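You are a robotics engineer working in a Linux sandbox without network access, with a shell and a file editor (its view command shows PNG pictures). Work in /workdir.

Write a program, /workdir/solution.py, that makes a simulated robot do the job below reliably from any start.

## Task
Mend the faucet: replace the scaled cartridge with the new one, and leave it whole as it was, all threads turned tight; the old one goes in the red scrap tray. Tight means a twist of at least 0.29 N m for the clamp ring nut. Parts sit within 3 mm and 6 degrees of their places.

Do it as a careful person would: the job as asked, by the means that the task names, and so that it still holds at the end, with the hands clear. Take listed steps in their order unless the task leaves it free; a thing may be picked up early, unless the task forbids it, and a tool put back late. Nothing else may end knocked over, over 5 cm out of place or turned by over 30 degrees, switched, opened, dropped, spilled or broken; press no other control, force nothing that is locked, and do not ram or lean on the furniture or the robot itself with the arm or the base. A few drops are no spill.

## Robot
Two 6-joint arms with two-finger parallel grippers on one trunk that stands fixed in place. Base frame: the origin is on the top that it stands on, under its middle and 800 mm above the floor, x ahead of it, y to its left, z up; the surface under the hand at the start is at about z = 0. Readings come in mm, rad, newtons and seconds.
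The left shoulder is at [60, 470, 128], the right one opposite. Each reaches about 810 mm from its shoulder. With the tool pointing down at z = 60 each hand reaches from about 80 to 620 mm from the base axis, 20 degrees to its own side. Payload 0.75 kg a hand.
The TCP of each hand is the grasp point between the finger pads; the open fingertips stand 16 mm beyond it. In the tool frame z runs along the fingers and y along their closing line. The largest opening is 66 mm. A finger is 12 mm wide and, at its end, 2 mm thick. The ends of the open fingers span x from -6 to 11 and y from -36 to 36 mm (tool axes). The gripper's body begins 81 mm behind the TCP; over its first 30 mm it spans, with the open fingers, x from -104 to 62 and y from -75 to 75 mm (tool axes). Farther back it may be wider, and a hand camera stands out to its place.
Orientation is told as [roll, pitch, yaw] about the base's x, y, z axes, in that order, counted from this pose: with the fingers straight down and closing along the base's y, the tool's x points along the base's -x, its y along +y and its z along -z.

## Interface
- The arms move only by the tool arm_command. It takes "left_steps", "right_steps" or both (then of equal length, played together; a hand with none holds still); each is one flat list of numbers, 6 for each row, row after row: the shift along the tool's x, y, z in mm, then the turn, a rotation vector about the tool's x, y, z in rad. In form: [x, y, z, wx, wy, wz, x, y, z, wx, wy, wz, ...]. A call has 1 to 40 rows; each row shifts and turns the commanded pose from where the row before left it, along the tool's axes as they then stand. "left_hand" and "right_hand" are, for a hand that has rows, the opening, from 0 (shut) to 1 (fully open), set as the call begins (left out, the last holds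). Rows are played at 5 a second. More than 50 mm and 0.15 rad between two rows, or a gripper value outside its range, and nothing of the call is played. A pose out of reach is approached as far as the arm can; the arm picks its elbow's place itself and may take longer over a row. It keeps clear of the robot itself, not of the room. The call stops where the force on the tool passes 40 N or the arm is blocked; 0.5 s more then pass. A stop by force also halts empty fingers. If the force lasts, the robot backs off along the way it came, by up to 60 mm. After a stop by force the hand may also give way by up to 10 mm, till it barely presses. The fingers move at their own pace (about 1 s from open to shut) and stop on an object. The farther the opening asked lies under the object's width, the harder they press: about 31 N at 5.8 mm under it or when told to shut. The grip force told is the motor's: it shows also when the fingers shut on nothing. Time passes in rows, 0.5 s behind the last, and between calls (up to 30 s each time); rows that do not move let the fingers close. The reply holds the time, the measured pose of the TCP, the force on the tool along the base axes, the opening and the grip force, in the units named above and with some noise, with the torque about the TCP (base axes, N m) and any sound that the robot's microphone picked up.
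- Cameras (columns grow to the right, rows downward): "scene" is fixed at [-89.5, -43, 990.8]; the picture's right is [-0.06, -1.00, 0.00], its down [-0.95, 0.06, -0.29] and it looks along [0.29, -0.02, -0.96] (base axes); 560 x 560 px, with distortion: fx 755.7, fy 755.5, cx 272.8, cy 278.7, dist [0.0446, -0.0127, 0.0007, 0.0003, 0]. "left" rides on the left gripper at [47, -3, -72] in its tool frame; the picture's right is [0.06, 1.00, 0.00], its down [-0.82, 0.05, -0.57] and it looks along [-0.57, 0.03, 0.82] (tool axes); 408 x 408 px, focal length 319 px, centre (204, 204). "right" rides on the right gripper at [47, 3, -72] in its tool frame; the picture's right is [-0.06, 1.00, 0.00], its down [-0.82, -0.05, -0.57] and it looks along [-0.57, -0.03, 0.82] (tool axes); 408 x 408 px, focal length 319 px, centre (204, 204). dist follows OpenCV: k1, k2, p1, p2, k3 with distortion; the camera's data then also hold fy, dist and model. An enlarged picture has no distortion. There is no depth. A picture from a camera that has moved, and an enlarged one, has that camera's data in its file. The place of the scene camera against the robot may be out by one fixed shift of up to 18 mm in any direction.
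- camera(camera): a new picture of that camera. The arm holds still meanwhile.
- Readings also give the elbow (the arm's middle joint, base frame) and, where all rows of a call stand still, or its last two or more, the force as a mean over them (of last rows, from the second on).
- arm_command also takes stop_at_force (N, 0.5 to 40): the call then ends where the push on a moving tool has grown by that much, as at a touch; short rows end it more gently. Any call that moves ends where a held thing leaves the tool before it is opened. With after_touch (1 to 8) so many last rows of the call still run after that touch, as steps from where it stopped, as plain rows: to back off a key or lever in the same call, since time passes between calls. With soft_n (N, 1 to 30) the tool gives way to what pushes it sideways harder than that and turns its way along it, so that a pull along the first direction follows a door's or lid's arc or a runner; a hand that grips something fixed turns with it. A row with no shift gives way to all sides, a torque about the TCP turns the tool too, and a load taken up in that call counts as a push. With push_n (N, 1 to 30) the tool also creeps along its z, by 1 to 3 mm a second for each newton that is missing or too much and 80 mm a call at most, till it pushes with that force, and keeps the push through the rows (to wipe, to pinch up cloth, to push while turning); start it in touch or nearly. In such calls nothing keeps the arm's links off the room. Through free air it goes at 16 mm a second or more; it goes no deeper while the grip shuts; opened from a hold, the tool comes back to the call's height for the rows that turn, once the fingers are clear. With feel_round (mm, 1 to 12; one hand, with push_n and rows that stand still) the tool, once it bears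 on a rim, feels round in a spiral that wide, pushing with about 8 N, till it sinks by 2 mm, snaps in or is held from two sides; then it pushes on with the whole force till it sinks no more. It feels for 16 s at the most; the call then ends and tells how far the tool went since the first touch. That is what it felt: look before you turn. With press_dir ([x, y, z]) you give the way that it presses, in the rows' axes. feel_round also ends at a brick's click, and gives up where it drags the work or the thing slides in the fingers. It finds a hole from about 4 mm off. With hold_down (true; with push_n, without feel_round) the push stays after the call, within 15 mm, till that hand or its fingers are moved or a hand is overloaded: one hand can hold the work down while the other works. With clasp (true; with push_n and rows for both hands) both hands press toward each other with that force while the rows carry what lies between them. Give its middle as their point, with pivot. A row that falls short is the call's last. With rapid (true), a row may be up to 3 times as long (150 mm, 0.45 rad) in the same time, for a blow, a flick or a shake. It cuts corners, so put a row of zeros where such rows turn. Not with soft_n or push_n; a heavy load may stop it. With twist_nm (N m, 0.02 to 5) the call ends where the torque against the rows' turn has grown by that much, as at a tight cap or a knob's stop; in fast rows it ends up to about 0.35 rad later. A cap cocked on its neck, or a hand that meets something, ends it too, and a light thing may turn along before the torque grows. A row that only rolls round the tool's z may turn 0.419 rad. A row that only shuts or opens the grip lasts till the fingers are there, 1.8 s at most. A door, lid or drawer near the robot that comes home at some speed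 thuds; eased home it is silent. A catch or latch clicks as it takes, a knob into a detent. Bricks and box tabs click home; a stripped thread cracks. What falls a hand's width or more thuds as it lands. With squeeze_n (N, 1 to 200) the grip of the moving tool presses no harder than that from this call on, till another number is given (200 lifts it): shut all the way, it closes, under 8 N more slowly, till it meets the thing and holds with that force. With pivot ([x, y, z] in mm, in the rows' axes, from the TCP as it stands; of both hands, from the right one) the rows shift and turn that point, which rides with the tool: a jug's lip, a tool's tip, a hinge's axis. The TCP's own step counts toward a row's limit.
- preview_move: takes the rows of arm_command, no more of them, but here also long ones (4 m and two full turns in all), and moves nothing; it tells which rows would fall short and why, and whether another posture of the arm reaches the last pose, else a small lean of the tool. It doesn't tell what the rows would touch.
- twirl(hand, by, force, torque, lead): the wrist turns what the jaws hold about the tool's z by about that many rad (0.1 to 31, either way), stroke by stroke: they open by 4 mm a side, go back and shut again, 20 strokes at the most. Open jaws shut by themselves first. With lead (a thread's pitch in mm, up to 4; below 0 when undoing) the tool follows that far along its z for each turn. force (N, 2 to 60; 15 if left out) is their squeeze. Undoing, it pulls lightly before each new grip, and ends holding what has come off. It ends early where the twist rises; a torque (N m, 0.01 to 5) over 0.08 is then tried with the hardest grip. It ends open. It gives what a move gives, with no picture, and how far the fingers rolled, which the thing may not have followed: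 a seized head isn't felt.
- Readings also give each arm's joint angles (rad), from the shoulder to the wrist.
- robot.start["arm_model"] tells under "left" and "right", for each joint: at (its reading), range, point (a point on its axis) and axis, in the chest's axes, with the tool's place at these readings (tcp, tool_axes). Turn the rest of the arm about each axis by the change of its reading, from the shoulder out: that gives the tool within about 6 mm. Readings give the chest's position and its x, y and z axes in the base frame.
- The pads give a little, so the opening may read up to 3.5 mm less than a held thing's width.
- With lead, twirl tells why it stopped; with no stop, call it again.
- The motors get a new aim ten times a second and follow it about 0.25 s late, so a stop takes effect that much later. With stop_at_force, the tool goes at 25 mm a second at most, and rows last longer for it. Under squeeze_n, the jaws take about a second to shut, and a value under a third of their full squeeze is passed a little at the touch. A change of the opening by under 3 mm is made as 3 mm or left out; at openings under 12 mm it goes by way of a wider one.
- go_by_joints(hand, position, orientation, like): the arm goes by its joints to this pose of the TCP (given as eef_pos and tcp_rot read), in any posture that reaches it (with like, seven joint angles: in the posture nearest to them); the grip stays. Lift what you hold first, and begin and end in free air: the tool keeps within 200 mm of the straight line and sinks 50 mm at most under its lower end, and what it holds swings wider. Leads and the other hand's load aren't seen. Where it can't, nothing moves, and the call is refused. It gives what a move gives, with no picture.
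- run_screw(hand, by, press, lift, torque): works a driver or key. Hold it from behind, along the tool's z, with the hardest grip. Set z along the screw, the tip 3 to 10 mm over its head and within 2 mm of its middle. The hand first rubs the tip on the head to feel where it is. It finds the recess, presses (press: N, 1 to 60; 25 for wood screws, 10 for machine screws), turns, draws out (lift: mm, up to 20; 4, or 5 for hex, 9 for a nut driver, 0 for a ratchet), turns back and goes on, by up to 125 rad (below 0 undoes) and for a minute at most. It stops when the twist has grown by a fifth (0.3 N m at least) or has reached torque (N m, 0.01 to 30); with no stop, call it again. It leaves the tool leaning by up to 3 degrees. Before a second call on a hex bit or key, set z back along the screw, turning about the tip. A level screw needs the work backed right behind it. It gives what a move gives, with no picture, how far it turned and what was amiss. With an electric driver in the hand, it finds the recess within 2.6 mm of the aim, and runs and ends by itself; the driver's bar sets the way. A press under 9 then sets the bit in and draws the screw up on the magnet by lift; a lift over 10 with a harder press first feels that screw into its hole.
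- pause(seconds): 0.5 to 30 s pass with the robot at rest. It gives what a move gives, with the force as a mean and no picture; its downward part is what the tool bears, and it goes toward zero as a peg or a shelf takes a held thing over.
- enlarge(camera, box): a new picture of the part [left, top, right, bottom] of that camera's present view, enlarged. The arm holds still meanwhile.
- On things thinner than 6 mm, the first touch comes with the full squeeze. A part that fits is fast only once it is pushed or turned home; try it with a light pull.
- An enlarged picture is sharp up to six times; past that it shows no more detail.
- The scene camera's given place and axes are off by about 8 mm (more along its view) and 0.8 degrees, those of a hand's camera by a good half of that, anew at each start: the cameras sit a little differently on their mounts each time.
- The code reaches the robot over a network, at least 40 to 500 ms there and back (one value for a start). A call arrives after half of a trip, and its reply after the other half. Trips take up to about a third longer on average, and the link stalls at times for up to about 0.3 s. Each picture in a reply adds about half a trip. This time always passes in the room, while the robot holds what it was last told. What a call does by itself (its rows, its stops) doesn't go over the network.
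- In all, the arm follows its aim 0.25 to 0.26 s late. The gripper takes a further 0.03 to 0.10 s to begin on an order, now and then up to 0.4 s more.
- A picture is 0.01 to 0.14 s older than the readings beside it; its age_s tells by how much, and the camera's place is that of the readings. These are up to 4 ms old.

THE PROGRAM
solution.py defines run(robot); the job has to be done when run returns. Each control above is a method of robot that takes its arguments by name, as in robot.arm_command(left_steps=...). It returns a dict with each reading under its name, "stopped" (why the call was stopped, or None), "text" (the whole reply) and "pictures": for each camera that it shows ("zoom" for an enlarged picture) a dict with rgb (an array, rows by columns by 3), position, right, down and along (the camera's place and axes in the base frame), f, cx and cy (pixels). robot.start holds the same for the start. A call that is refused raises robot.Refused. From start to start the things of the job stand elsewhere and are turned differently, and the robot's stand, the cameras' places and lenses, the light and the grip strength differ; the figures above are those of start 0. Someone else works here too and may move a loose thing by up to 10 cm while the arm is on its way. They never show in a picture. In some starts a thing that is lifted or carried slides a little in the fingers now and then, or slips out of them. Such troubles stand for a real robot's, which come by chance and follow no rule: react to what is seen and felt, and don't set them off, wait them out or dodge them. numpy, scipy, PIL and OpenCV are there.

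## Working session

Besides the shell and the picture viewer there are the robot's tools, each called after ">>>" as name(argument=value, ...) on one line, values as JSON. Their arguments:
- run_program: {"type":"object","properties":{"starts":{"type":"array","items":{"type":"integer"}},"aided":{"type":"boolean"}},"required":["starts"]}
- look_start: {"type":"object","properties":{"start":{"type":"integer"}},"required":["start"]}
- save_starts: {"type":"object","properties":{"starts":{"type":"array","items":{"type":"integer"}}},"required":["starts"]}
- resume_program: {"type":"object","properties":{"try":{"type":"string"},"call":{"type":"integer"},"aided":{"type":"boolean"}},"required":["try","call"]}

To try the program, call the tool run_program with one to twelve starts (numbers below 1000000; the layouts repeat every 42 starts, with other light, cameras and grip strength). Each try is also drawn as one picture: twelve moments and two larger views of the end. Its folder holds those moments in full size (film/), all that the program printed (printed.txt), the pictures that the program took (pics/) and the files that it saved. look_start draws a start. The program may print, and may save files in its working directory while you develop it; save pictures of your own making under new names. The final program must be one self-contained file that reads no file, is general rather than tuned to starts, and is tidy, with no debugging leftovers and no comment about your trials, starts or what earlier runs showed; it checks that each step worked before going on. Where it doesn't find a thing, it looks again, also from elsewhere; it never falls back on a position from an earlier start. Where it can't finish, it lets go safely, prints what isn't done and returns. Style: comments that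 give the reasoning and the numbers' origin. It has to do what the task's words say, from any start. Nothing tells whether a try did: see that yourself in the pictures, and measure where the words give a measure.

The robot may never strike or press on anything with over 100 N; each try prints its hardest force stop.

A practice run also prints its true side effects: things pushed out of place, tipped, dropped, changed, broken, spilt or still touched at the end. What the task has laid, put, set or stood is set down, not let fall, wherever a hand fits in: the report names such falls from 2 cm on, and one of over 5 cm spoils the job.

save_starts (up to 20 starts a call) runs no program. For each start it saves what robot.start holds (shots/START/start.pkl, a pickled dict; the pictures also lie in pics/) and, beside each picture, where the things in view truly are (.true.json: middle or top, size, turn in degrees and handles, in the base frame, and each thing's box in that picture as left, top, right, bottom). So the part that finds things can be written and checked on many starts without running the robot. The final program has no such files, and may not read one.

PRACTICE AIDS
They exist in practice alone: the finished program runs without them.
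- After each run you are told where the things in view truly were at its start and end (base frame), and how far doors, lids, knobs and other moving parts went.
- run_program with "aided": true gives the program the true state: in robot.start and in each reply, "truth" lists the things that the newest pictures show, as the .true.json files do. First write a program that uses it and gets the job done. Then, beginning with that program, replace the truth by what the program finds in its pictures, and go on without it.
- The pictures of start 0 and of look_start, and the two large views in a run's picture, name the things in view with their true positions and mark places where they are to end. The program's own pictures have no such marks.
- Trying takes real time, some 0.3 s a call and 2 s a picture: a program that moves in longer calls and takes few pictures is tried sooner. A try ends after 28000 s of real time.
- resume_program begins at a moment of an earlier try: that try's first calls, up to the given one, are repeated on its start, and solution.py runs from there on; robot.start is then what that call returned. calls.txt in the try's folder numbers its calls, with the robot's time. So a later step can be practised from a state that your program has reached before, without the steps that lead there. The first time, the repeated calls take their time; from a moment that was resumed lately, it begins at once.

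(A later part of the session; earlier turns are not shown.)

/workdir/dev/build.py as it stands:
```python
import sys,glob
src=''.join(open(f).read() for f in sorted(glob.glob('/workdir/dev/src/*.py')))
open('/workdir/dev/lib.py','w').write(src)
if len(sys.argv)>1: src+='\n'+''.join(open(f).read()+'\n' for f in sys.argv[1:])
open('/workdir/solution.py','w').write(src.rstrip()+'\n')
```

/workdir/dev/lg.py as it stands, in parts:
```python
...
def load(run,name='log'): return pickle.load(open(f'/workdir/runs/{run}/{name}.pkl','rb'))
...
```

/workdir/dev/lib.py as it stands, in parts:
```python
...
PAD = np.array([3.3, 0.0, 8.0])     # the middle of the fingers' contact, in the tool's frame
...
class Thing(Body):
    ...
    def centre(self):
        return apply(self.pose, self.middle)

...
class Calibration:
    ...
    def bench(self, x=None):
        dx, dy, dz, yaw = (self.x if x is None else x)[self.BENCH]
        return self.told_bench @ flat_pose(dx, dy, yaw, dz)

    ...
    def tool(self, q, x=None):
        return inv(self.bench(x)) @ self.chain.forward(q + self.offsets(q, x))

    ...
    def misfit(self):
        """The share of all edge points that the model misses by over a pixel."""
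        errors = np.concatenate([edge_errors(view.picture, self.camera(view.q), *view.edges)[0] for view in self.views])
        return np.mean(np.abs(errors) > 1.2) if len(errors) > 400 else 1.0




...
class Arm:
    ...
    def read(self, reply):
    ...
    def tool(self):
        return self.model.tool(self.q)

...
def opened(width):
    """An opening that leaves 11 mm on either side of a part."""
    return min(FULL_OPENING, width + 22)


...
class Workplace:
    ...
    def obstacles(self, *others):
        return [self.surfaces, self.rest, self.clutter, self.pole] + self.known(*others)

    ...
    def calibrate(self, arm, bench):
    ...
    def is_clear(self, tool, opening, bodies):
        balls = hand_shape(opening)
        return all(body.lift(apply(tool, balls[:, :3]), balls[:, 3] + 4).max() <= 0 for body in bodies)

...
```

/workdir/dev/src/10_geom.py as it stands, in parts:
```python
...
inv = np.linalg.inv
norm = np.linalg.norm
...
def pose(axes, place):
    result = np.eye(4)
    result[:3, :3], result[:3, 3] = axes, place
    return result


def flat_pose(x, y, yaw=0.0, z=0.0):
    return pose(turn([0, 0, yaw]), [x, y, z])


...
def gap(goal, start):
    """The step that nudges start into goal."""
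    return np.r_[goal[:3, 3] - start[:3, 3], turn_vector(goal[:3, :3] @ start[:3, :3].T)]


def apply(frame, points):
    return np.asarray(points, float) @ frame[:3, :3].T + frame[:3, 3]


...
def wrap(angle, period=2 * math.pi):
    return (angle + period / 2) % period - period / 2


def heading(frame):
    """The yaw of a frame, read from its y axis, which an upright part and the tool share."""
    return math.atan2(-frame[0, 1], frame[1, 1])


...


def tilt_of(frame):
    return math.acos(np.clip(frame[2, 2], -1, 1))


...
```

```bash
# ---------------------------------------------------------------------------------------------

STEM_TOP, BORE_TOP = 135.0, 94.0
THREAD = 19.0               # rad from the nut's seat to the end of its thread
LEAD = 1.5 / (2 * math.pi)  # mm per rad
STROKE = 2.45               # the wrist rolls this far either way, well inside its range
TIGHT = 0.29                # N m, as the task has it
TWIST = 0.43                # aimed at, for the reading's noise; the fingers hold about 0.55


class Job(Workplace):
    """The steps. Each can be begun again from wherever a mishap has left things."""

    def set_up(self):
        for arm in self.arms:
            self.park(arm)
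            arm.model = None
        bench = self.find_board()
        self.pole.pose = inv(bench)
        for arm in self.arms:
            self.calibrate(arm, bench)

    # Taking and putting

    def take(self, part, plan):
        """Grips a part as planned. Returns False if it is not where the plan had it."""
        arm = plan.arm
        self.travel(arm, hover_over(part.pose @ plan.grasp))
        picture = arm.view().picture
        if not (self.confirm_faucet(picture) if part in self.mounted else self.confirm(part, picture)):
            return False
        goal = part.pose @ plan.grasp
        arm.move(hover_over(goal))
        arm.grip(opened(plan.width))
        arm.move(goal, 8.0)
        if arm.tool()[2, 3] < goal[2, 3] + 5:
            arm.settle(goal)
            arm.grip(0)
        # A square stem that is met askew reads up to 4.5 mm wider.
        if not -2.5 < arm.opening - plan.width < (5.5 if plan.width < 10 else 4.5):
            part.lost = part not in self.mounted
            raise Mishap("the fingers did not close on the %s" % part.name)
        # The pads centre the part and square it up; along them it stays where it stood.
        planned = inv(plan.grasp)
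        arm.hold(part, nudged(planned, gap(inv(arm.tool()) @ part.pose, planned) * [1, 0, 1, 0, 1, 0]))
        return True

    def let_go(self, arm):
        """Opens the fingers no wider than needed, and draws the hand back."""
        arm.relax()
        arm.grip(opened(arm.opening))
        tool = arm.tool()
        for back in (hover_over(tool), shifted(tool, z=45), shifted(tool, z=25)):
            if arm.line(tool, back, arm.q) is not None:
                arm.move(back, 10.0)
                break
        arm.grip(FULL_OPENING)

    def set_down(self, part, plan):
        arm = plan.arm
        goal = plan.target @ inv(arm.grasp)
        self.travel(arm, shifted(goal, z=14))
        arm.slide(shifted(goal, z=-7), 1.5)
        if arm.tool()[2, 3] > goal[2, 3] + 12:
            raise Mishap("something is in the way under the %s" % part.name)
        touched = part.pose
        self.let_go(arm)
        part.pose = shifted(plan.target, *(touched - plan.target)[:2, 3])
        self.confirm(part, arm.view().picture)

    def fetch(self, part, targets):
        """Gets a part in hand so that it can reach one of the poses that targets() lists.

        Where no one grasp serves, the part is set down on the way and taken anew."""
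        def standing():
            return self.spots(part, part.postures[part is self.handle])

        def by_way_of(stops, onward):
            return first(plan for plan in self.plans(part, part.pose, stops) if first(self.plans(part, plan.target, onward())))

        lug_at = None
        for _ in range(10):
            if part.lost:
                self.search(part)
            plan = direct = first(self.plans(part, part.pose, targets()))
            if plan is None:
                plan = by_way_of(standing(), targets)
            if plan is None and lies(part.pose):
                plan = by_way_of(self.spots(part, part.postures[-1]), standing)
            if plan is None:
                raise Mishap("no arm can take the %s where it should go" % part.name)
            if plan.arm.load is not part:
                if part is self.new and direct and not lies(part.pose) and part.pose is not lug_at:
                    self.travel(plan.arm, hover_over(part.pose @ plan.grasp))
                    if self.confirm(part, plan.arm.view().picture):
                        self.find_lug(plan.arm)
                        lug_at = part.pose
                    continue
                if not self.take(part, plan):
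                    continue
            if part in self.mounted:
                self.pull_off(plan.arm, part)
            elif direct:
                return plan
            else:
                self.set_down(part, plan)
        raise Mishap("the %s could not be got hold of" % part.name)

    def pull_off(self, arm, part):
        """Handle and dome pop off with 2 to 6 N. The nut is unscrewed, and then lifts freely."""
        if part is self.nut:
            self.unscrew(arm)
        elif not arm.slide(shifted(arm.tool(), z=10), 14):
            raise Mishap("the %s does not come off" % part.name)
        top = BORE_TOP if part is self.old else STEM_TOP
        arm.move(shifted(self.seat_of(part), z=top + 6 - part.seat) @ self.turned_as(part) @ inv(arm.grasp), 8.0)
        self.mounted.remove(part)

    def turned_as(self, part):
        return flat_pose(0, 0, heading(part.pose) - heading(self.faucet.pose))

    # The nut

    def turn_nut(self, arm, angle, lift=0.0):
        """Turns the hand about the faucet's axis, following the thread if it holds the nut."""
        start = shifted(self.seat_of(self.nut), z=self.nut.grip - PAD[2] + self.nut_rise)
        lead = LEAD if arm.load is not None else 0.0
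        steps = np.linspace(0, angle, int(abs(angle) / 0.13) + 2)[1:]
        path = [arm.q]
        for step in steps:
            goal = down_pose(*start[:3, 3] + UP * lead * step, self.nut_yaw + step) @ pose(np.eye(3), -PAD)
            path.append(arm.solve(goal, path[-1]))
            if path[-1] is None:
                raise Mishap("the %s arm cannot turn the nut" % arm.side)
        self.nut_yaw += angle
        self.nut_rise = np.clip(self.nut_rise + lead * angle, 0, LEAD * THREAD)
        arm.follow(path[1:], arm.give(lift))
        return goal

    def regrip_nut(self, arm, roll):
        """Lets go of the nut, winds the wrist to a roll, and grips again."""
        arm.relax()
        arm.grip(self.nut.width + 12)
        self.nut_yaw = heading(arm.tool())
        arm.settle(self.turn_nut(arm, roll - arm.q[5]))
        arm.grip(0)
        if abs(arm.opening - self.nut.width) > 2.5:
            raise Mishap("the fingers did not close on the nut")
        arm.hold(self.nut, inv(arm.tool()) @ shifted(self.seat_of(self.nut), z=self.nut_rise))

    def unscrew(self, arm):
        for _ in range(9):
            self.regrip_nut(arm, -STROKE)
            self.turn_nut(arm, 2 * STROKE, 1.0)
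            if self.nut_rise > LEAD * THREAD * 0.7 and arm.slide(shifted(arm.tool(), z=9), 5):
                return
        raise Mishap("the nut does not come off")

    def tighten(self):
        """Screws the nut down in steps so short that the twist cannot rise past the grip's hold.

        The twist reading includes the wrist's friction, which the free run down the thread shows."""
        plan = first(self.plans(self.nut, self.nut.pose, [self.nut.pose]))
        if plan is None or not self.take(self.nut, plan):
            raise Mishap("the nut is out of reach")
        arm, free, twist = plan.arm, [0.16] * 3, 0.0
        self.regrip_nut(arm, STROKE)
        while twist < TWIST:
            if self.nut_turned > 2.2 * THREAD:
                raise Mishap("the nut does not take the thread")
            if arm.q[5] < -STROKE:
                self.regrip_nut(arm, STROKE)
            step = 0.18 if twist < 0.12 else 0.03
            self.turn_nut(arm, -step, -3.0 if self.nut_turned < 2 * math.pi else -1.0)
            self.nut_turned += step
            readings = [arm.twist]
            if arm.twist - np.median(free) > 0.3:
                readings += [arm.wait().twist, arm.wait().twist]
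            twist = np.mean(readings) - np.median(free)
            if twist < 0.12:
                free.append(arm.twist)
            elif twist > TIGHT + 0.05 and norm(apply(arm.tool(), PAD)[:2] - self.faucet.pose[:2, 3]) > 3:
                break       # the nut is rolling out of the fingers; more would drag the faucet
        self.let_go(arm)
        self.nut.pose = self.seat_of(self.nut)
        print("The nut is tight: %.2f N m after %.1f turns." % (twist, self.nut_turned / (2 * math.pi)))

    # The steps

    def ready_spare(self):
        """Makes sure of the new cartridge and the tray before anything is taken apart."""
        picture = self.overhead()
        for thing in (self.tray, self.new):
            if thing.lost and not self.spot(thing, picture):
                self.search(thing)
        while self.new.lost or lies(self.new.pose):
            self.set_down(self.new, self.fetch(self.new, lambda: self.spots(self.new, np.eye(4))))

    def lay_aside(self, part):
        def places():
            if part is self.handle and self.is_free(part, HANDLE_AT_REST):
                yield HANDLE_AT_REST
            yield from self.spots(part, part.postures[part is self.handle])

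        self.set_down(part, self.fetch(part, places))

    def is_free(self, part, where):
        return all(np.isinf(thing.lift(apply(where, part.bulk), 15.0)).all() for thing in self.known(part))

    def scrap(self):
        """Sets the scaled cartridge down in the middle of the tray, as it stands or lies."""
        def places():
            posture = self.old.postures[lies(self.old.pose)]
            middle = apply(posture, self.old.middle)
            for yaw in np.radians([0, 30, -30, 60, -60, 90, -90, 120, -120, 150, -150, 180]):
                yield flat_pose(*self.tray.pose[:2, 3], bearing(self.old.pose) + yaw, BOARD_TOP + TRAY_FLOOR) @ shifted(posture, -middle[0], -middle[1])

        for _ in range(6):
            if self.tray.lost:
                self.search(self.tray)
            if self.is_scrapped():
                return
            plan = self.fetch(self.old, places)
            self.travel(plan.arm, shifted(plan.target, z=40) @ inv(plan.arm.grasp))
            if self.confirm(self.tray, plan.arm.view().picture):
                self.set_down(self.old, plan)
        raise Mishap("the scaled cartridge is not in the tray")

    def is_scrapped(self):
        held = any(arm.load is self.old for arm in self.arms)
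        return not held and not self.old.lost and self.level(self.old.centre()) == BOARD_TOP + TRAY_FLOOR

    def put_on(self, part):
        """Lowers a part onto the faucet. Dome and handle are pushed till they are heard to snap."""
        plan = self.fetch(part, lambda: [self.seat_of(part) @ self.turned_as(part) if part is self.nut else self.seat_of(part)])
        arm, yaw = plan.arm, inv(self.seat_of(part)) @ plan.target
        if norm(part.pose[:2, 3] - self.faucet.pose[:2, 3]) > 30:
            arm.move(shifted(arm.tool(), z=22))
            self.confirm_grasp(arm, arm.view().picture)
        above = (BORE_TOP if part is self.new else STEM_TOP) + 7 - part.seat
        self.travel(arm, shifted(self.seat_of(part), z=above) @ yaw @ inv(arm.grasp))
        picture = arm.view().picture
        self.confirm_faucet(picture)
        self.confirm_grasp(arm, picture)
        goal = self.seat_of(part) @ yaw @ inv(arm.grasp)
        arm.settle(shifted(goal, z=above), arm.grasp[:3, 3])
        snaps = part in (self.dome, self.handle)
        home = LEAD * THREAD if part is self.nut else 0.0
        for _ in range(4):
            arm.slide(shifted(goal, z=-7), 3, 5.0, "snap")
            if arm.tool()[2, 3] < goal[2, 3] + home + 4:
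                break
            arm.feel(goal)
        else:
            raise Mishap("the %s sticks %.0f mm over its seat" % (part.name, arm.tool()[2, 3] - goal[2, 3]))
        if snaps and "snap" not in arm.sounds:
            arm.slide(shifted(goal, z=-7), 16, 5.0, "snap")
            if "snap" not in arm.sounds:
                raise Mishap("the %s does not snap home" % part.name)
        self.let_go(arm)
        self.mounted.append(part)
        part.pose = shifted(self.seat_of(part), z=home)
        if part is self.nut:
            self.nut_rise, self.nut_turned = home, 0.0

    def withdraw(self):
        for arm in self.arms:
            self.park(arm)

    def recover(self):
        """After a mishap: a hand keeps only what is loose, and goes up clear of the work."""
        for arm in self.arms:
            if arm.parked or arm.model is None:
                continue
            if arm.load is None or arm.load in self.mounted:
                self.let_go(arm)
            else:
                arm.relax()
        for part in self.mounted:
            part.pose = shifted(self.seat_of(part), z=self.nut_rise * (part is self.nut))
            part.lost = False


def run(robot):
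    job = Job(robot)
    job.nut_rise = job.nut_yaw = job.nut_turned = 0.0
    steps = [("find the faucet", job.set_up),
             ("find the new cartridge and the tray", job.ready_spare),
             ("take off the handle", lambda: job.lay_aside(job.handle)),
             ("take off the dome cover", lambda: job.lay_aside(job.dome)),
             ("take off the clamp ring nut", lambda: job.lay_aside(job.nut)),
             ("put the scaled cartridge in the tray", job.scrap),
             ("put in the new cartridge", lambda: job.put_on(job.new)),
             ("put on the clamp ring nut", lambda: job.put_on(job.nut)),
             ("tighten the clamp ring nut", job.tighten),
             ("put on the dome cover", lambda: job.put_on(job.dome)),
             ("put on the handle", lambda: job.put_on(job.handle)),
             ("take the hands away", job.withdraw)]
    for index, (name, step) in enumerate(steps):
        for attempt in range(5):
            try:
                if attempt:
                    job.recover()
                step()
                break
            except (Mishap, robot.Refused) as mishap:
                print("While trying to %s: %s." % (name, mishap))
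        else:
            print("Not done: " + "; ".join(name for name, _ in steps[index:]) + ".")
            return
    print("The faucet is mended.")
E
python3 - <<'E'
def sub(path, old, new, count=1):
    s=open(path).read()
    assert old in s, (path, old)
    open(path,'w').write(s.replace(old,new,count))
G='/workdir/dev/src/10_geom.py'
sub(G,'import functools','import collections\nimport functools')
sub(G,'''def tilt_of(frame):''','''def bearing(frame):
    """The yaw of a part, read from its x axis, which stays level when it tips or lies."""
    return math.atan2(frame[1, 0], frame[0, 0])


def tilt_of(frame):''')
A='/workdir/dev/src/50_arm.py'
sub(A,'''class Arm:
''','''def loaded_shape(opening, part, grasp):
    return np.vstack([hand_shape(opening), np.c_[apply(grasp, part.bulk), np.zeros(len(part.bulk))]])


class Arm:
''')
sub(A,'''        balls = hand_shape(self.opening)
        if self.load is None:
            return balls
        return np.vstack([balls, np.c_[apply(self.grasp, self.load.bulk), np.zeros(len(self.load.bulk))]])
''','''        return hand_shape(self.opening) if self.load is None else loaded_shape(self.opening, self.load, self.grasp)

    def effort(self, q):
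        """A price for a posture: the arm is at its best unstretched and with the tool upright."""
        tool, points, _ = self.chain.links(q)
        lean = math.pi - tilt_of(tool)
        return 4 * lean + 0.3 * abs(q[5]) + max(0.0, norm(points[4] - self.chain.shoulder) - 500) / 80
''')
sub(A,'''                part, self.load = self.load, None
''','''                part, self.load = self.load, None
                part.lost = True
''')
sub(A,'''    def grip(self, opening):
''','''    def feel(self, goal):
        """Circles and twists a little while bearing down, so that a part on a rim finds its way in."""
        level, path = shifted(goal, z=self.tool()[2, 3] - goal[2, 3]), []
        for angle in np.linspace(0, 4 * math.pi, 25)[1:]:
            size = math.sin(angle / 4)
            step = size * np.array([2.2 * math.cos(angle), 2.2 * math.sin(angle), 0, 0, 0, 0.15 * math.sin(1.5 * angle)])
            path.append(self.solve(nudged(level, step), self.q))
        self.follow([q for q in path if q is not None], self.give(-4.0))

    def wait(self):
        self.read(self.robot.pause(seconds=0.5))
        return self

    def hold(self, part, grasp):
        self.load, self.grasp, self.width = part, grasp, self.opening
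        part.pose = self.tool() @ grasp

    def grip(self, opening):
''')
E
python3 dev/build.py && python3 -c "import sys; sys.path.insert(0,'dev'); import lib"
```

```text
(no output)
```

```bash
cd /workdir && cat > dev/h2.py <<'E'


# ---- development harness ----
import pickle, os, time, sys, types, traceback
np.set_printoptions(precision=1, suppress=True, linewidth=220)
LOG, TRACE, SHOTS, CK = [], [], [], {}
class Rec:
    def __init__(s, robot, n=0):
        s._r = robot; s.start = robot.start; s.Refused = robot.Refused; s.n = n; s.last = robot.start; s.truth = {}; s.fresh = {}
        for t in robot.start.get('truth') or []: s.truth[t['name']] = t
    def __getattr__(s, name):
        if name.startswith('_'): raise AttributeError(name)
        f = getattr(s._r, name)
        def g(**k):
            s.n += 1
            try: r = f(**k)
            except s.Refused as e: note('REFUSED', name, e); raise
            if 'clock' in r: s.last = r
            if r.get('truth'): s.fresh = {t['name']: t for t in r['truth']}; s.truth.update(s.fresh)
            LOG.append(dict(n=s.n, name=name, args=k, r={a: b for a, b in r.items() if a != 'pictures'}))
            if r.get('heard'): note('heard', r['heard'])
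            if r.get('stopped'): note('STOPPED', r['stopped'])
            return r
        return g
    def __reduce__(s): return (dict, ())
REC = JOB = None
def note(*a):
    TRACE.append(f"{REC.n:4d} {REC.last.get('clock', 0):5.0f} " + ' '.join(str(x) for x in a))
def P(T): return 'None' if T is None else f"{T[:3,3].round(1)} b{bearing(T)*57.3:.0f} t{tilt_of(T)*57.3:.0f}"
def TL(T): return f"{T[:3,3].round(1)} y{heading(T)*57.3:.0f} l{180-tilt_of(T)*57.3:.1f}"
NAMES = {'handle': 'faucet handle', 'scrap tray': 'red scrap tray', 'faucet': 'faucet body'}
def TR(th):
    t = REC.fresh.get(NAMES.get(th.name, th.name))
    if t is None or JOB.pole.pose is None: return ''
    o = np.round(inv(JOB.pole.pose)[:2, 3] / 50) * 50
    return f"| true c{np.array(t['centre']) - [*o, 0]} b{wrap(math.radians(t['yaw'] + 90))*57.3:.0f} t{t['tilt']} (mine c{th.centre().round(1)})"
def patch(cls, name, after=None, before=None):
    f = getattr(cls, name)
    def g(self, *a, **k):
        if before: before(self, *a, **k)
        r = f(self, *a, **k)
        if after: after(self, r, *a, **k)
        return r
    setattr(cls, name, g)
def shot(tag, p, **k):
    SHOTS.append(dict(n=REC.n, tag=tag, rgb=p.rgb.astype(np.uint8), f=p.f, centre=p.centre, cam=p.pose.copy(), hidden=p.hidden.copy(), truth=REC.fresh,
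        things={t.name: (t.pose, t.lost) for t in JOB.things}, pole=JOB.pole.pose, **k))
_fit = fit_pose; LASTFIT = [None, 0]
def fit_pose(*a, **k):
    LASTFIT[:] = r = _fit(*a, **k); return r
_align = align; LASTAL = [0]
def align(*a, **k):
    LASTAL[0] = r = _align(*a, **k); return r
_print = print
def print(*a):
    note('PRINT', *a); _print(f'[{REC.n}]', *a)
def AS(a): return f"{a.side[0]} {TL(a.tool())} w{a.opening:.1f} F{a.force} M{a.twist}"
def install():
    W = Workplace
    patch(W, 'calibrate', lambda s, r, a, b: note('calib', a.side, f'misfit {a.model.misfit():.3f}', [len(v.edges[0]) for v in a.model.views], 'off', (a.model.x[:6]*1000).round(), 'mount', a.model.x[6:9], 'bench', P(a.model.bench()), 'told', P(b)))
    patch(W, 'confirm', lambda s, r, t, p: note('confirm', t.name, r, f'q{LASTFIT[1]:.2f}', P(t.pose), 'LOST' * t.lost, TR(t)), lambda s, t, p: shot('confirm ' + t.name, p))
    patch(W, 'spot', lambda s, r, t, p: note('spot', t.name, r, f'q{LASTFIT[1]:.2f}', P(t.pose), TR(t) if t.pose is not None else ''), lambda s, t, p: shot('spot ' + t.name, p))
    patch(W, 'confirm_faucet', lambda s, r, p: note('faucet', r, LASTAL[0], P(s.faucet.pose), TR(s.faucet)), lambda s, p: shot('faucet', p))
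    patch(W, 'find_lug', lambda s, r, a: note('lug', f'q{LASTFIT[1]:.2f}', P(s.new.pose), TR(s.new)))
    def cg0(s, a, p): CK['g'] = a.load.pose; shot('grasp ' + a.load.name, p, tool=a.tool())
    patch(W, 'confirm_grasp', lambda s, r, a, p: note('grasp', a.load.name, f'q{LASTFIT[1]:.2f}', 'step', gap(LASTFIT[0], CK['g']) * [1, 1, 1, 57.3, 57.3, 57.3], 'USED' * (a.load.pose is not CK['g']), TR(a.load)), cg0)
    patch(Job, 'take', lambda s, r, t, pl: note('take', t.name, r, AS(pl.arm), 'grip', REC.last[pl.arm.side + '_finger_force'], 'to', P(pl.target)))
    patch(Job, 'let_go', None, lambda s, a: note('let_go', AS(a)))
    patch(Job, 'turn_nut', lambda s, r, a, ang, lift=0: note('turn', f'{ang:.2f}', AS(a)) if abs(ang) != 0.18 or a.twist > 0.27 else None)
    patch(Arm, 'slide', lambda a, r, g, *k, **kw: note('slide', r, f'goal {g[2,3]:.1f}', AS(a)))
    patch(Arm, 'feel', lambda a, r, g: note('feel', AS(a)))
    patch(Arm, 'settle', lambda a, r, g, point=PAD, within=0: note('settle', (apply(a.tool(), point) - apply(g, point)).round(1), AS(a)))
    def follow(a, r, path, extra=0.0):
        if len(path) > 3 and np.ndim(extra) == 0: note('  follow', len(path), 'miss', gap(a.tool(), a.model.tool(path[-1]))[:3], AS(a))
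    patch(Arm, 'follow', follow)
    init = Job.__init__
    def make(self, robot):
        global JOB
        JOB = self
        if RESUME: self.__dict__.update(RESUME.__dict__); self.robot = robot; [setattr(a, 'robot', robot) for a in self.arms]
        else: init(self, robot)
    Job.__init__ = make
    for name in STEPS:
        def wrapstep(name=name, f=getattr(Job, name)):
            def g(self, *a):
                key = name + ''.join('_' + x.name.split()[0] for x in a)
                if RESUME and not CK.get('on'):
                    if key != CK['from']: return
                    CK['on'] = True
                elif key not in CK:
                    CK[key] = 1; _register()
                    for arm in self.arms:
                        if arm.model: arm.model.views = []; arm.model.fingers = arm.model.fingers and (1,)
                    pickle.dump((REC.n, self), open(f'ck_{key}.pkl', 'wb'))
                note('==', key)
                if key == STOP_AT: raise SystemExit
                return f(self, *a)
            return g
        setattr(Job, name, wrapstep())
STEPS = ['set_up', 'ready_spare', 'lay_aside', 'scrap', 'put_on', 'tighten', 'withdraw']
def _register():
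    m = types.ModuleType('lib'); m.__dict__.update(globals()); sys.modules['lib'] = m
    for v in list(globals().values()):
        if isinstance(v, type) and v.__module__ in ('<run_path>', 'solution', '__main__', 'builtins') and v.__name__ in globals() and v not in (dict, list):
            try: v.__module__ = 'lib'
            except TypeError: pass
RESUME = None; FROM = None; STOP_AT = None
_run = run
def run(robot):
    global REC, RESUME
    n = 0
    if FROM:
        _register(); n, RESUME = pickle.load(open(f'/workdir/runs/{FROM[0]}/ck_{FROM[1]}.pkl', 'rb')); CK['from'] = FROM[1]
    REC = Rec(robot, n); install(); t = time.process_time()
    try: _run(REC)
    except SystemExit: pass
    except Exception: note(traceback.format_exc()); _print(traceback.format_exc()[-900:])
    finally:
        note('cpu', round(time.process_time() - t))
        open('trace.txt', 'w').write('\n'.join(TRACE) + '\n'); pickle.dump(LOG, open('log.pkl', 'wb')); pickle.dump(SHOTS, open('shots.pkl', 'wb'))
E
python3 dev/build.py dev/h2.py && python3 -c "import solution"
```

```text
(no output)
```

>>> run_program(starts=[2], aided=true)

```text
start 2: the program ran to its end; ended at 174 s after 79 calls; force stops 0; side effects: none; picture: runs/026_start2/film.png
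truly, at the start (base frame, mm): new cartridge middle [238.0, 282.0, 46.0], turned 109.0 degrees; dome cover middle [200.0, 50.0, 102.0], turned -90.0 degrees; faucet handle middle [200.0, 16.0, 136.0], turned -90.0 degrees; scrap top [300.0, -180.0, 13.0], turned -90.0 degrees; faucet body middle [200.0, 22.0, 52.0], turned -90.0 degrees; red scrap tray middle [300.0, -180.0, 23.0], turned -90.0 degrees; blue work board middle [240.0, 40.0, 13.0], turned -90.0 degrees; faucet leaflet middle [483.0, 40.0, 133.0], turned -90.0 degrees; measuring jug middle [470.0, 370.0, 73.0], turned 140.0 degrees; glass cleaner spray trigger middle [463.0, 515.0, 225.0], turned to -0.0 degrees (shut 0.0, open 20.0); new toilet roll middle [510.0, -270.0, 57.0], turned 0.0 degrees; glass cleaner spray middle [500.0, 515.0, 135.0], turned 0.0 degrees; mug middle [300.0, 570.0, 48.0], turned 0.0 degrees
truly, at the end (base frame, mm): new cartridge middle [238.0, 282.0, 46.0], turned 109.0 degrees; clamp ring nut middle [200.0, 50.0, 98.0], turned -90.0 degrees; dome cover middle [200.0, 50.0, 102.0], turned -90.0 degrees; faucet handle middle [311.0, -15.0, 23.0], turned -90.0 degrees; scaled cartridge middle [200.0, 48.0, 98.0], turned -90.0 degrees; scrap top [300.0, -180.0, 13.0], turned -90.0 degrees; faucet leaflet middle [483.0, 40.0, 133.0], turned -90.0 degrees; faucet body middle [200.0, 21.0, 52.0], turned -90.0 degrees; blue work board middle [240.0, 40.0, 13.0], turned -90.0 degrees; red scrap tray middle [300.0, -180.0, 23.0], turned -90.0 degrees; cleaning check card middle [230.0, -440.0, 0.0], turned -88.0 degrees; check stamp middle [400.0, -360.0, 35.0], turned -90.0 degrees; ink pad middle [414.0, -525.0, 7.0], turned 0.0 degrees; new toilet roll middle [510.0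, -270.0, 57.0], turned 0.0 degrees; measuring jug middle [470.0, 370.0, 73.0], turned 140.0 degrees
truly, parts that move: glass cleaner spray trigger turns from 0 (shut) to 20 (open) degrees: -0 at the start, -0 to -0 on the way, -0 at the end; bathroom cleaner spray trigger turns from 0 (shut) to 20 (open) degrees: -0 at the start, -0 to -0 on the way, -0 at the end; ink pad lid turns from 0 (shut) to 180 (open) degrees: 180 at the start, 180 to 180 on the way, 180 at the end
[64] While trying to take off the dome cover: no arm can take the dome cover where it should go.
[68] While trying to take off the dome cover: no arm can take the dome cover where it should go.
[72] While trying to take off the dome cover: no arm can take the dome cover where it should go.
[76] While trying to take off the dome cover: no arm can take the dome cover where it should go.
[79] While trying to take off the dome cover: no arm can take the dome cover where it should go.
[79] Not done: take off the dome cover; take off the clamp ring nut; put the scaled cartridge in the tray; put in the new cartridge; put on the clamp ring nut; tighten the clamp ring nut; put on the dome cover; put on the handle; take the hands away.
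```

```bash
cd /workdir && cut -c1-260 runs/026_start2/trace.txt | head -70
```

```text
   0     0 == set_up
   4    12   follow 25 miss [ 0.2 -0.4 -2. ] l [  0.2  69.6 213. ] y-90 l0.2 w66.0 F[-0.1  1.   3.5] M-0.1
   6    15   follow 11 miss [-0.5  0.2 -0.2] l [-20.5  30.2 204.8] y-38 l0.1 w66.0 F[0.9 1.2 2.2] M-0.12
   8    20   follow 18 miss [-0.4  0.4 -1.4] l [ 19.6  30.4 203.6] y-141 l0.3 w66.0 F[-3.5  6.7 -3.3] M0.11
  10    28   follow 29 miss [-0.1  0.7 -0.5] l [ -0.1   0.7 194.5] y36 l0.3 w66.0 F[-2.5  9.6 -3.4] M-0.09
  13    38   follow 39 miss [ 0.3 -0.7  0.1] l [  0.3  -0.7 195.1] y144 l0.2 w66.0 F[-2.   5.2 -1.4] M0.12
  16    48   follow 40 miss [-0.8 -0.2 -0.9] l [ 59.2 129.8 149.1] y-73 l0.2 w66.0 F[ 0.1 -1.5  2.9] M-0.1
  18    52   follow 11 miss [-0.4 -1.3 -0.7] l [ -0.4  28.7 184.3] y-90 l0.2 w66.0 F[-0.5  3.5 -1.2] M0.05
  19    52 calib left misfit 0.012 [299, 173, 181, 133, 124, 181, 237] off [  4.  10.  -1. -62. -23.  15.] mount [-4.1  5.2  0.9] bench [211.   53.6  -2.9] b1 t0 told [205.1  52.8   0. ] b0 t0
  20    59   follow 28 miss [-1.3 -1.3  1.3] l [ 52.4 374.4 294.2] y-91 l0.2 w66.0 F[ 3.2 -2.7  2.4] M0.12
  22    68   follow 32 miss [-1.5 -3.3  2.1] r [ -1.5 -73.3 217.1] y90 l0.1 w66.0 F[ 0.7 -0.3 -0.5] M0.01
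  24    71   follow 11 miss [ 1.1 -2.5  1.6] r [-18.9 -32.5 206.6] y38 l0.2 w66.0 F[ 0.3 -0.9 -1. ] M0.06
  26    76   follow 18 miss [ 1.  -0.5 -1.1] r [ 21.  -50.5 203.9] y141 l0.2 w66.0 F[ 3.1 13.6  3.9] M-0.1
  28    84   follow 29 miss [ 0.6 -3.4  7.1] r [  0.6 -43.4 202.1] y-36 l0.6 w66.0 F[-0.5 -6.7 -1.5] M0.09
  31    93   follow 39 miss [-0.4 -1.8  4.7] r [ -0.4 -41.8 199.7] y-144 l0.6 w66.0 F[ 1.2 -0.2  0.2] M-0.12
  34   104   follow 42 miss [ 0.6  0.3 -1. ] r [  60.6 -129.7  149. ] y73 l0.1 w66.0 F[0.5 2.1 4. ] M0.13
  36   108   follow 12 miss [ 0.8 -0.4  0.3] r [  0.8 -30.4 185.3] y90 l0.3 w66.0 F[ -3.9 -14.9  -5.1] M-0.08
  37   108 calib right misfit 0.019 [266, 168, 145, 76, 116, 215, 221] off [ -3.   7.  -0.  22. -46. -16.] mount [-5.4 -3.2  1.4] bench [206.   54.1  -3.9] b1 t0 told [205.1  52.8   0. ] b0 t0
  37   108 == ready_spare
  38   117   follow 35 miss [-1.1  0.   0.8] r [  45.7 -484.8  294.7] y89 l0.2 w66.0 F[4.3 2.5 3.3] M-0.1
  40   118 spot scrap tray True q0.88 [ 101.8 -231.     9. ] b-0 t0 | true c[ 100. -230.   23.] b0 t0 (mine c[ 101.8 -231.    23. ])
  40   118 spot new cartridge True q0.48 [ 38.5 232.2   9. ] b164 t0 | true c[ 38. 232.  46.] b-161 t0 (mine c[ 38.5 232.2  46. ])
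  40   118 == lay_aside_handle
  41   126   follow 30 miss [ 0.   1.3 -4.2] l [ -0.   -2.  192.8] y-90 l0.6 w66.0 F[-3.3  7.2 -2.2] M-0.09
  42   126 faucet True 97 [ 0.2 -0.1  0. ] b-0 t0 | true c[  0. -28.  52.] b0 t0 (mine c[  0.2 -28.7  51.5])
  45   131   follow 8 miss [-1.4 -0.4 -1.1] l [ -1.2  -3.8 140.9] y-91 l0.1 w57.0 F[ 1.8 -1.2  3.2] M0.01
  47   133 settle [-0.1  0.5 -1.2] l [  0.   -2.9 140.8] y-90 l0.4 w57.0 F[ 0.9 -1.5 -0.3] M-0.09
  48   134 take handle True l [ -0.4  -3.  140.9] y-90 l0.3 w34.8 F[ 0.3 -0.1 -1.2] M0.04 grip 33.0 to [110. -30.   9.] b0 t0
  49   135 heard pop
  52   138 slide True goal 150.9 l [ -0.5  -3.1 150.1] y-90 l0.3 w34.8 F[ 0.7 -2.7 -3.5] M-0.01
  54   144   follow 13 miss [-0.3 -0.1 -1.4] l [109.7 -33.   40.5] y-90 l0.1 w34.8 F[ 0.5 -1.8  2.8] M0.09
  59   149 slide False goal 20.9 l [110.3 -33.   26.9] y-90 l0.3 w34.8 F[ 1.1 -1.2 12.6] M-0.01
  59   149 let_go l [110.3 -33.   26.9] y-90 l0.3 w34.8 F[ 1.1 -1.2 12.6] M-0.01
  62   153   follow 6 miss [ 0.1  0.4 -1.1] l [110.  -31.9  81. ] y-90 l0.5 w56.8 F[ 0.1 -0.6 -4.4] M-0.03
  64   155 confirm handle True q0.80 [111. -29.   9.] b-0 t0  | true c[111. -65.  23.] b0 t0 (mine c[110.8 -62.5  22.5])
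  64   155 == lay_aside_dome
  64   155 PRINT While trying to take off the dome cover: no arm can take the dome cover where it should go.
  64   155 let_go l [110.6 -32.3  83.2] y-90 l0.2 w65.8 F[ 2.9 -2.1 -3.2] M-0.05
  67   160   follow 6 miss [0.8 0.1 2. ] l [111.2 -32.4 140.6] y-90 l0.4 w65.8 F[ 0.4 -0.8 -3.5] M-0.01
  68   161 == lay_aside_dome
  68   161 PRINT While trying to take off the dome cover: no arm can take the dome cover where it should go.
  68   161 let_go l [111.2 -32.5 140.9] y-90 l0.4 w65.8 F[ 1.7 -1.8 -2. ] M-0.05
  71   165   follow 6 miss [0.4 0.8 0.6] l [111.3 -32.1 196.2] y-90 l0.5 w65.8 F[-7.9 13.8 -5.3] M-0.03
  72   166 == lay_aside_dome
  72   166 PRINT While trying to take off the dome cover: no arm can take the dome cover where it should go.
  72   166 let_go l [111.2 -32.2 196.2] y-90 l0.5 w65.8 F[-6.8 13.2 -5.8] M0.02
  76   171 == lay_aside_dome
  76   171 PRINT While trying to take off the dome cover: no arm can take the dome cover where it should go.
  76   171 let_go l [111.5 -32.3 221.8] y-90 l0.5 w65.8 F[-0.9  3.1 -1.5] M-0.01
  79   174 == lay_aside_dome
  79   174 PRINT While trying to take off the dome cover: no arm can take the dome cover where it should go.
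  79   174 PRINT Not done: take off the dome cover; take off the clamp ring nut; put the scaled cartridge in the tray; put in the new cartridge; put on the clamp ring nut; tighten the clamp ring nut; put on the dome cover; put on the handle; take the hands awa
  79   174 cpu 9
```

```bash
cd /workdir && cat > dev/ed.py <<'E'
def sub(name, old, new, count=1):
    import glob
    path=glob.glob(f'/workdir/dev/src/{name}*')[0] if not name.endswith('.py') else '/workdir/dev/'+name
    s=open(path).read()
    assert old in s, (path, old)
    open(path,'w').write(s.replace(old,new,count))
E
cat > dev/mk.sh <<'E'
#!/bin/bash
# mk.sh [run checkpoint [stop]] : build with harness
cd /workdir
echo "" > dev/cfg.py
if [ -n "$1" ] && [ "$1" != "-" ]; then echo "FROM=('$1','$2')" >> dev/cfg.py; python3 - <<P
import sys,pickle; sys.path.insert(0,'dev'); import lib
print('resume at call', pickle.load(open('runs/$1/ck_$2.pkl','rb'))[0])
P
fi
if [ -n "$3" ]; then echo "STOP_AT='$3'" >> dev/cfg.py; fi
python3 dev/build.py dev/h2.py dev/cfg.py && python3 -c "import solution" && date
E
chmod +x dev/mk.sh
cd dev && python3 - <<'E'
from ed import sub
sub('55','''        bodies, options = self.obstacles(part), []
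''','''        def around(where):      # on the faucet, the other parts are inside this one
            inside = self.mounted if norm((where - self.faucet.pose)[:2, 3]) < 5 else []
            return self.obstacles(part, *inside)

        bodies, options = around(start), []
''')
sub('55','''                if (self.is_clear(target @ plan.grasp, opened(plan.width), bodies)''','''                if (self.is_clear(target @ plan.grasp, opened(plan.width), around(target))''')
sub('55','''        self.pole.pose = inv(model.bench())
''','')
sub('60','''            self.calibrate(arm, bench)
''','''            self.calibrate(arm, bench)
        # Each camera has the robot's own place only to a centimetre; their mean is better.
        benches = np.mean([bench] + [arm.model.bench() for arm in self.arms], 0)
        self.pole.pose = inv(flat_pose(benches[0, 3], benches[1, 3], heading(benches)))
''')
E
cd .. && dev/mk.sh 026_start2 lay_aside_dome
```

```text
resume at call 64
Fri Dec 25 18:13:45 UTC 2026
```

>>> resume_program(try="026_start2", call=64, aided=true)

```text
start 2: the program ran to its end; ended at 729 s after 261 calls; force stops 0; side effects: mt scaled is still touched; picture: runs/027_start2/film.png
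truly, at the start (base frame, mm): new cartridge middle [238.0, 282.0, 46.0], turned 109.0 degrees; dome cover middle [200.0, 50.0, 102.0], turned -90.0 degrees; faucet handle middle [200.0, 16.0, 136.0], turned -90.0 degrees; scrap top [300.0, -180.0, 13.0], turned -90.0 degrees; faucet body middle [200.0, 22.0, 52.0], turned -90.0 degrees; red scrap tray middle [300.0, -180.0, 23.0], turned -90.0 degrees; blue work board middle [240.0, 40.0, 13.0], turned -90.0 degrees; faucet leaflet middle [483.0, 40.0, 133.0], turned -90.0 degrees; measuring jug middle [470.0, 370.0, 73.0], turned 140.0 degrees; glass cleaner spray trigger middle [463.0, 515.0, 225.0], turned to -0.0 degrees (shut 0.0, open 20.0); new toilet roll middle [510.0, -270.0, 57.0], turned 0.0 degrees; glass cleaner spray middle [500.0, 515.0, 135.0], turned 0.0 degrees; mug middle [300.0, 570.0, 48.0], turned 0.0 degrees
truly, at the end (base frame, mm): new cartridge middle [238.0, 282.0, 46.0], turned 109.0 degrees; clamp ring nut middle [325.0, 109.0, 20.0], turned -52.0 degrees; dome cover middle [208.0, 192.0, 27.0], turned -90.0 degrees; faucet handle middle [311.0, -15.0, 23.0], turned -90.0 degrees; scaled cartridge middle [305.0, -180.0, 87.0], turned -91.0 degrees; scrap top [300.0, -180.0, 13.0], turned -90.0 degrees; red scrap tray middle [300.0, -180.0, 23.0], turned -90.0 degrees; glass cleaner spray trigger middle [463.0, 515.0, 225.0], turned to -0.0 degrees (shut 0.0, open 20.0); faucet body middle [199.0, 23.0, 52.0], turned -90.0 degrees; blue work board middle [240.0, 40.0, 13.0], turned -90.0 degrees; faucet leaflet middle [483.0, 40.0, 133.0], turned -90.0 degrees; mug middle [300.0, 570.0, 48.0], turned 0.0 degrees; measuring jug middle [470.0, 370.0, 73.0], turned 140.0 degrees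; glass cleaner spray middle [500.0, 515.0, 135.0], turned 0.0 degrees; bathroom cleaner spray middle [460.0, 635.0, 135.0], turned 0.0 degrees; sponge middle [270.0, 770.0, 16.0]
truly, parts that move: glass cleaner spray trigger turns from 0 (shut) to 20 (open) degrees: -0 at the start, -0 to -0 on the way, -0 at the end; bathroom cleaner spray trigger turns from 0 (shut) to 20 (open) degrees: -0 at the start, -0 to -0 on the way, -0 at the end
[201] While trying to put the scaled cartridge in the tray: the scaled cartridge is not in the tray.
[232] While trying to put the scaled cartridge in the tray: the scaled cartridge is not in the tray.
[263] While trying to put the scaled cartridge in the tray: the scaled cartridge is not in the tray.
[294] While trying to put the scaled cartridge in the tray: the scaled cartridge is not in the tray.
[325] While trying to put the scaled cartridge in the tray: the scaled cartridge is not in the tray.
[325] Not done: put the scaled cartridge in the tray; put in the new cartridge; put on the clamp ring nut; tighten the clamp ring nut; put on the dome cover; put on the handle; take the hands away.
```

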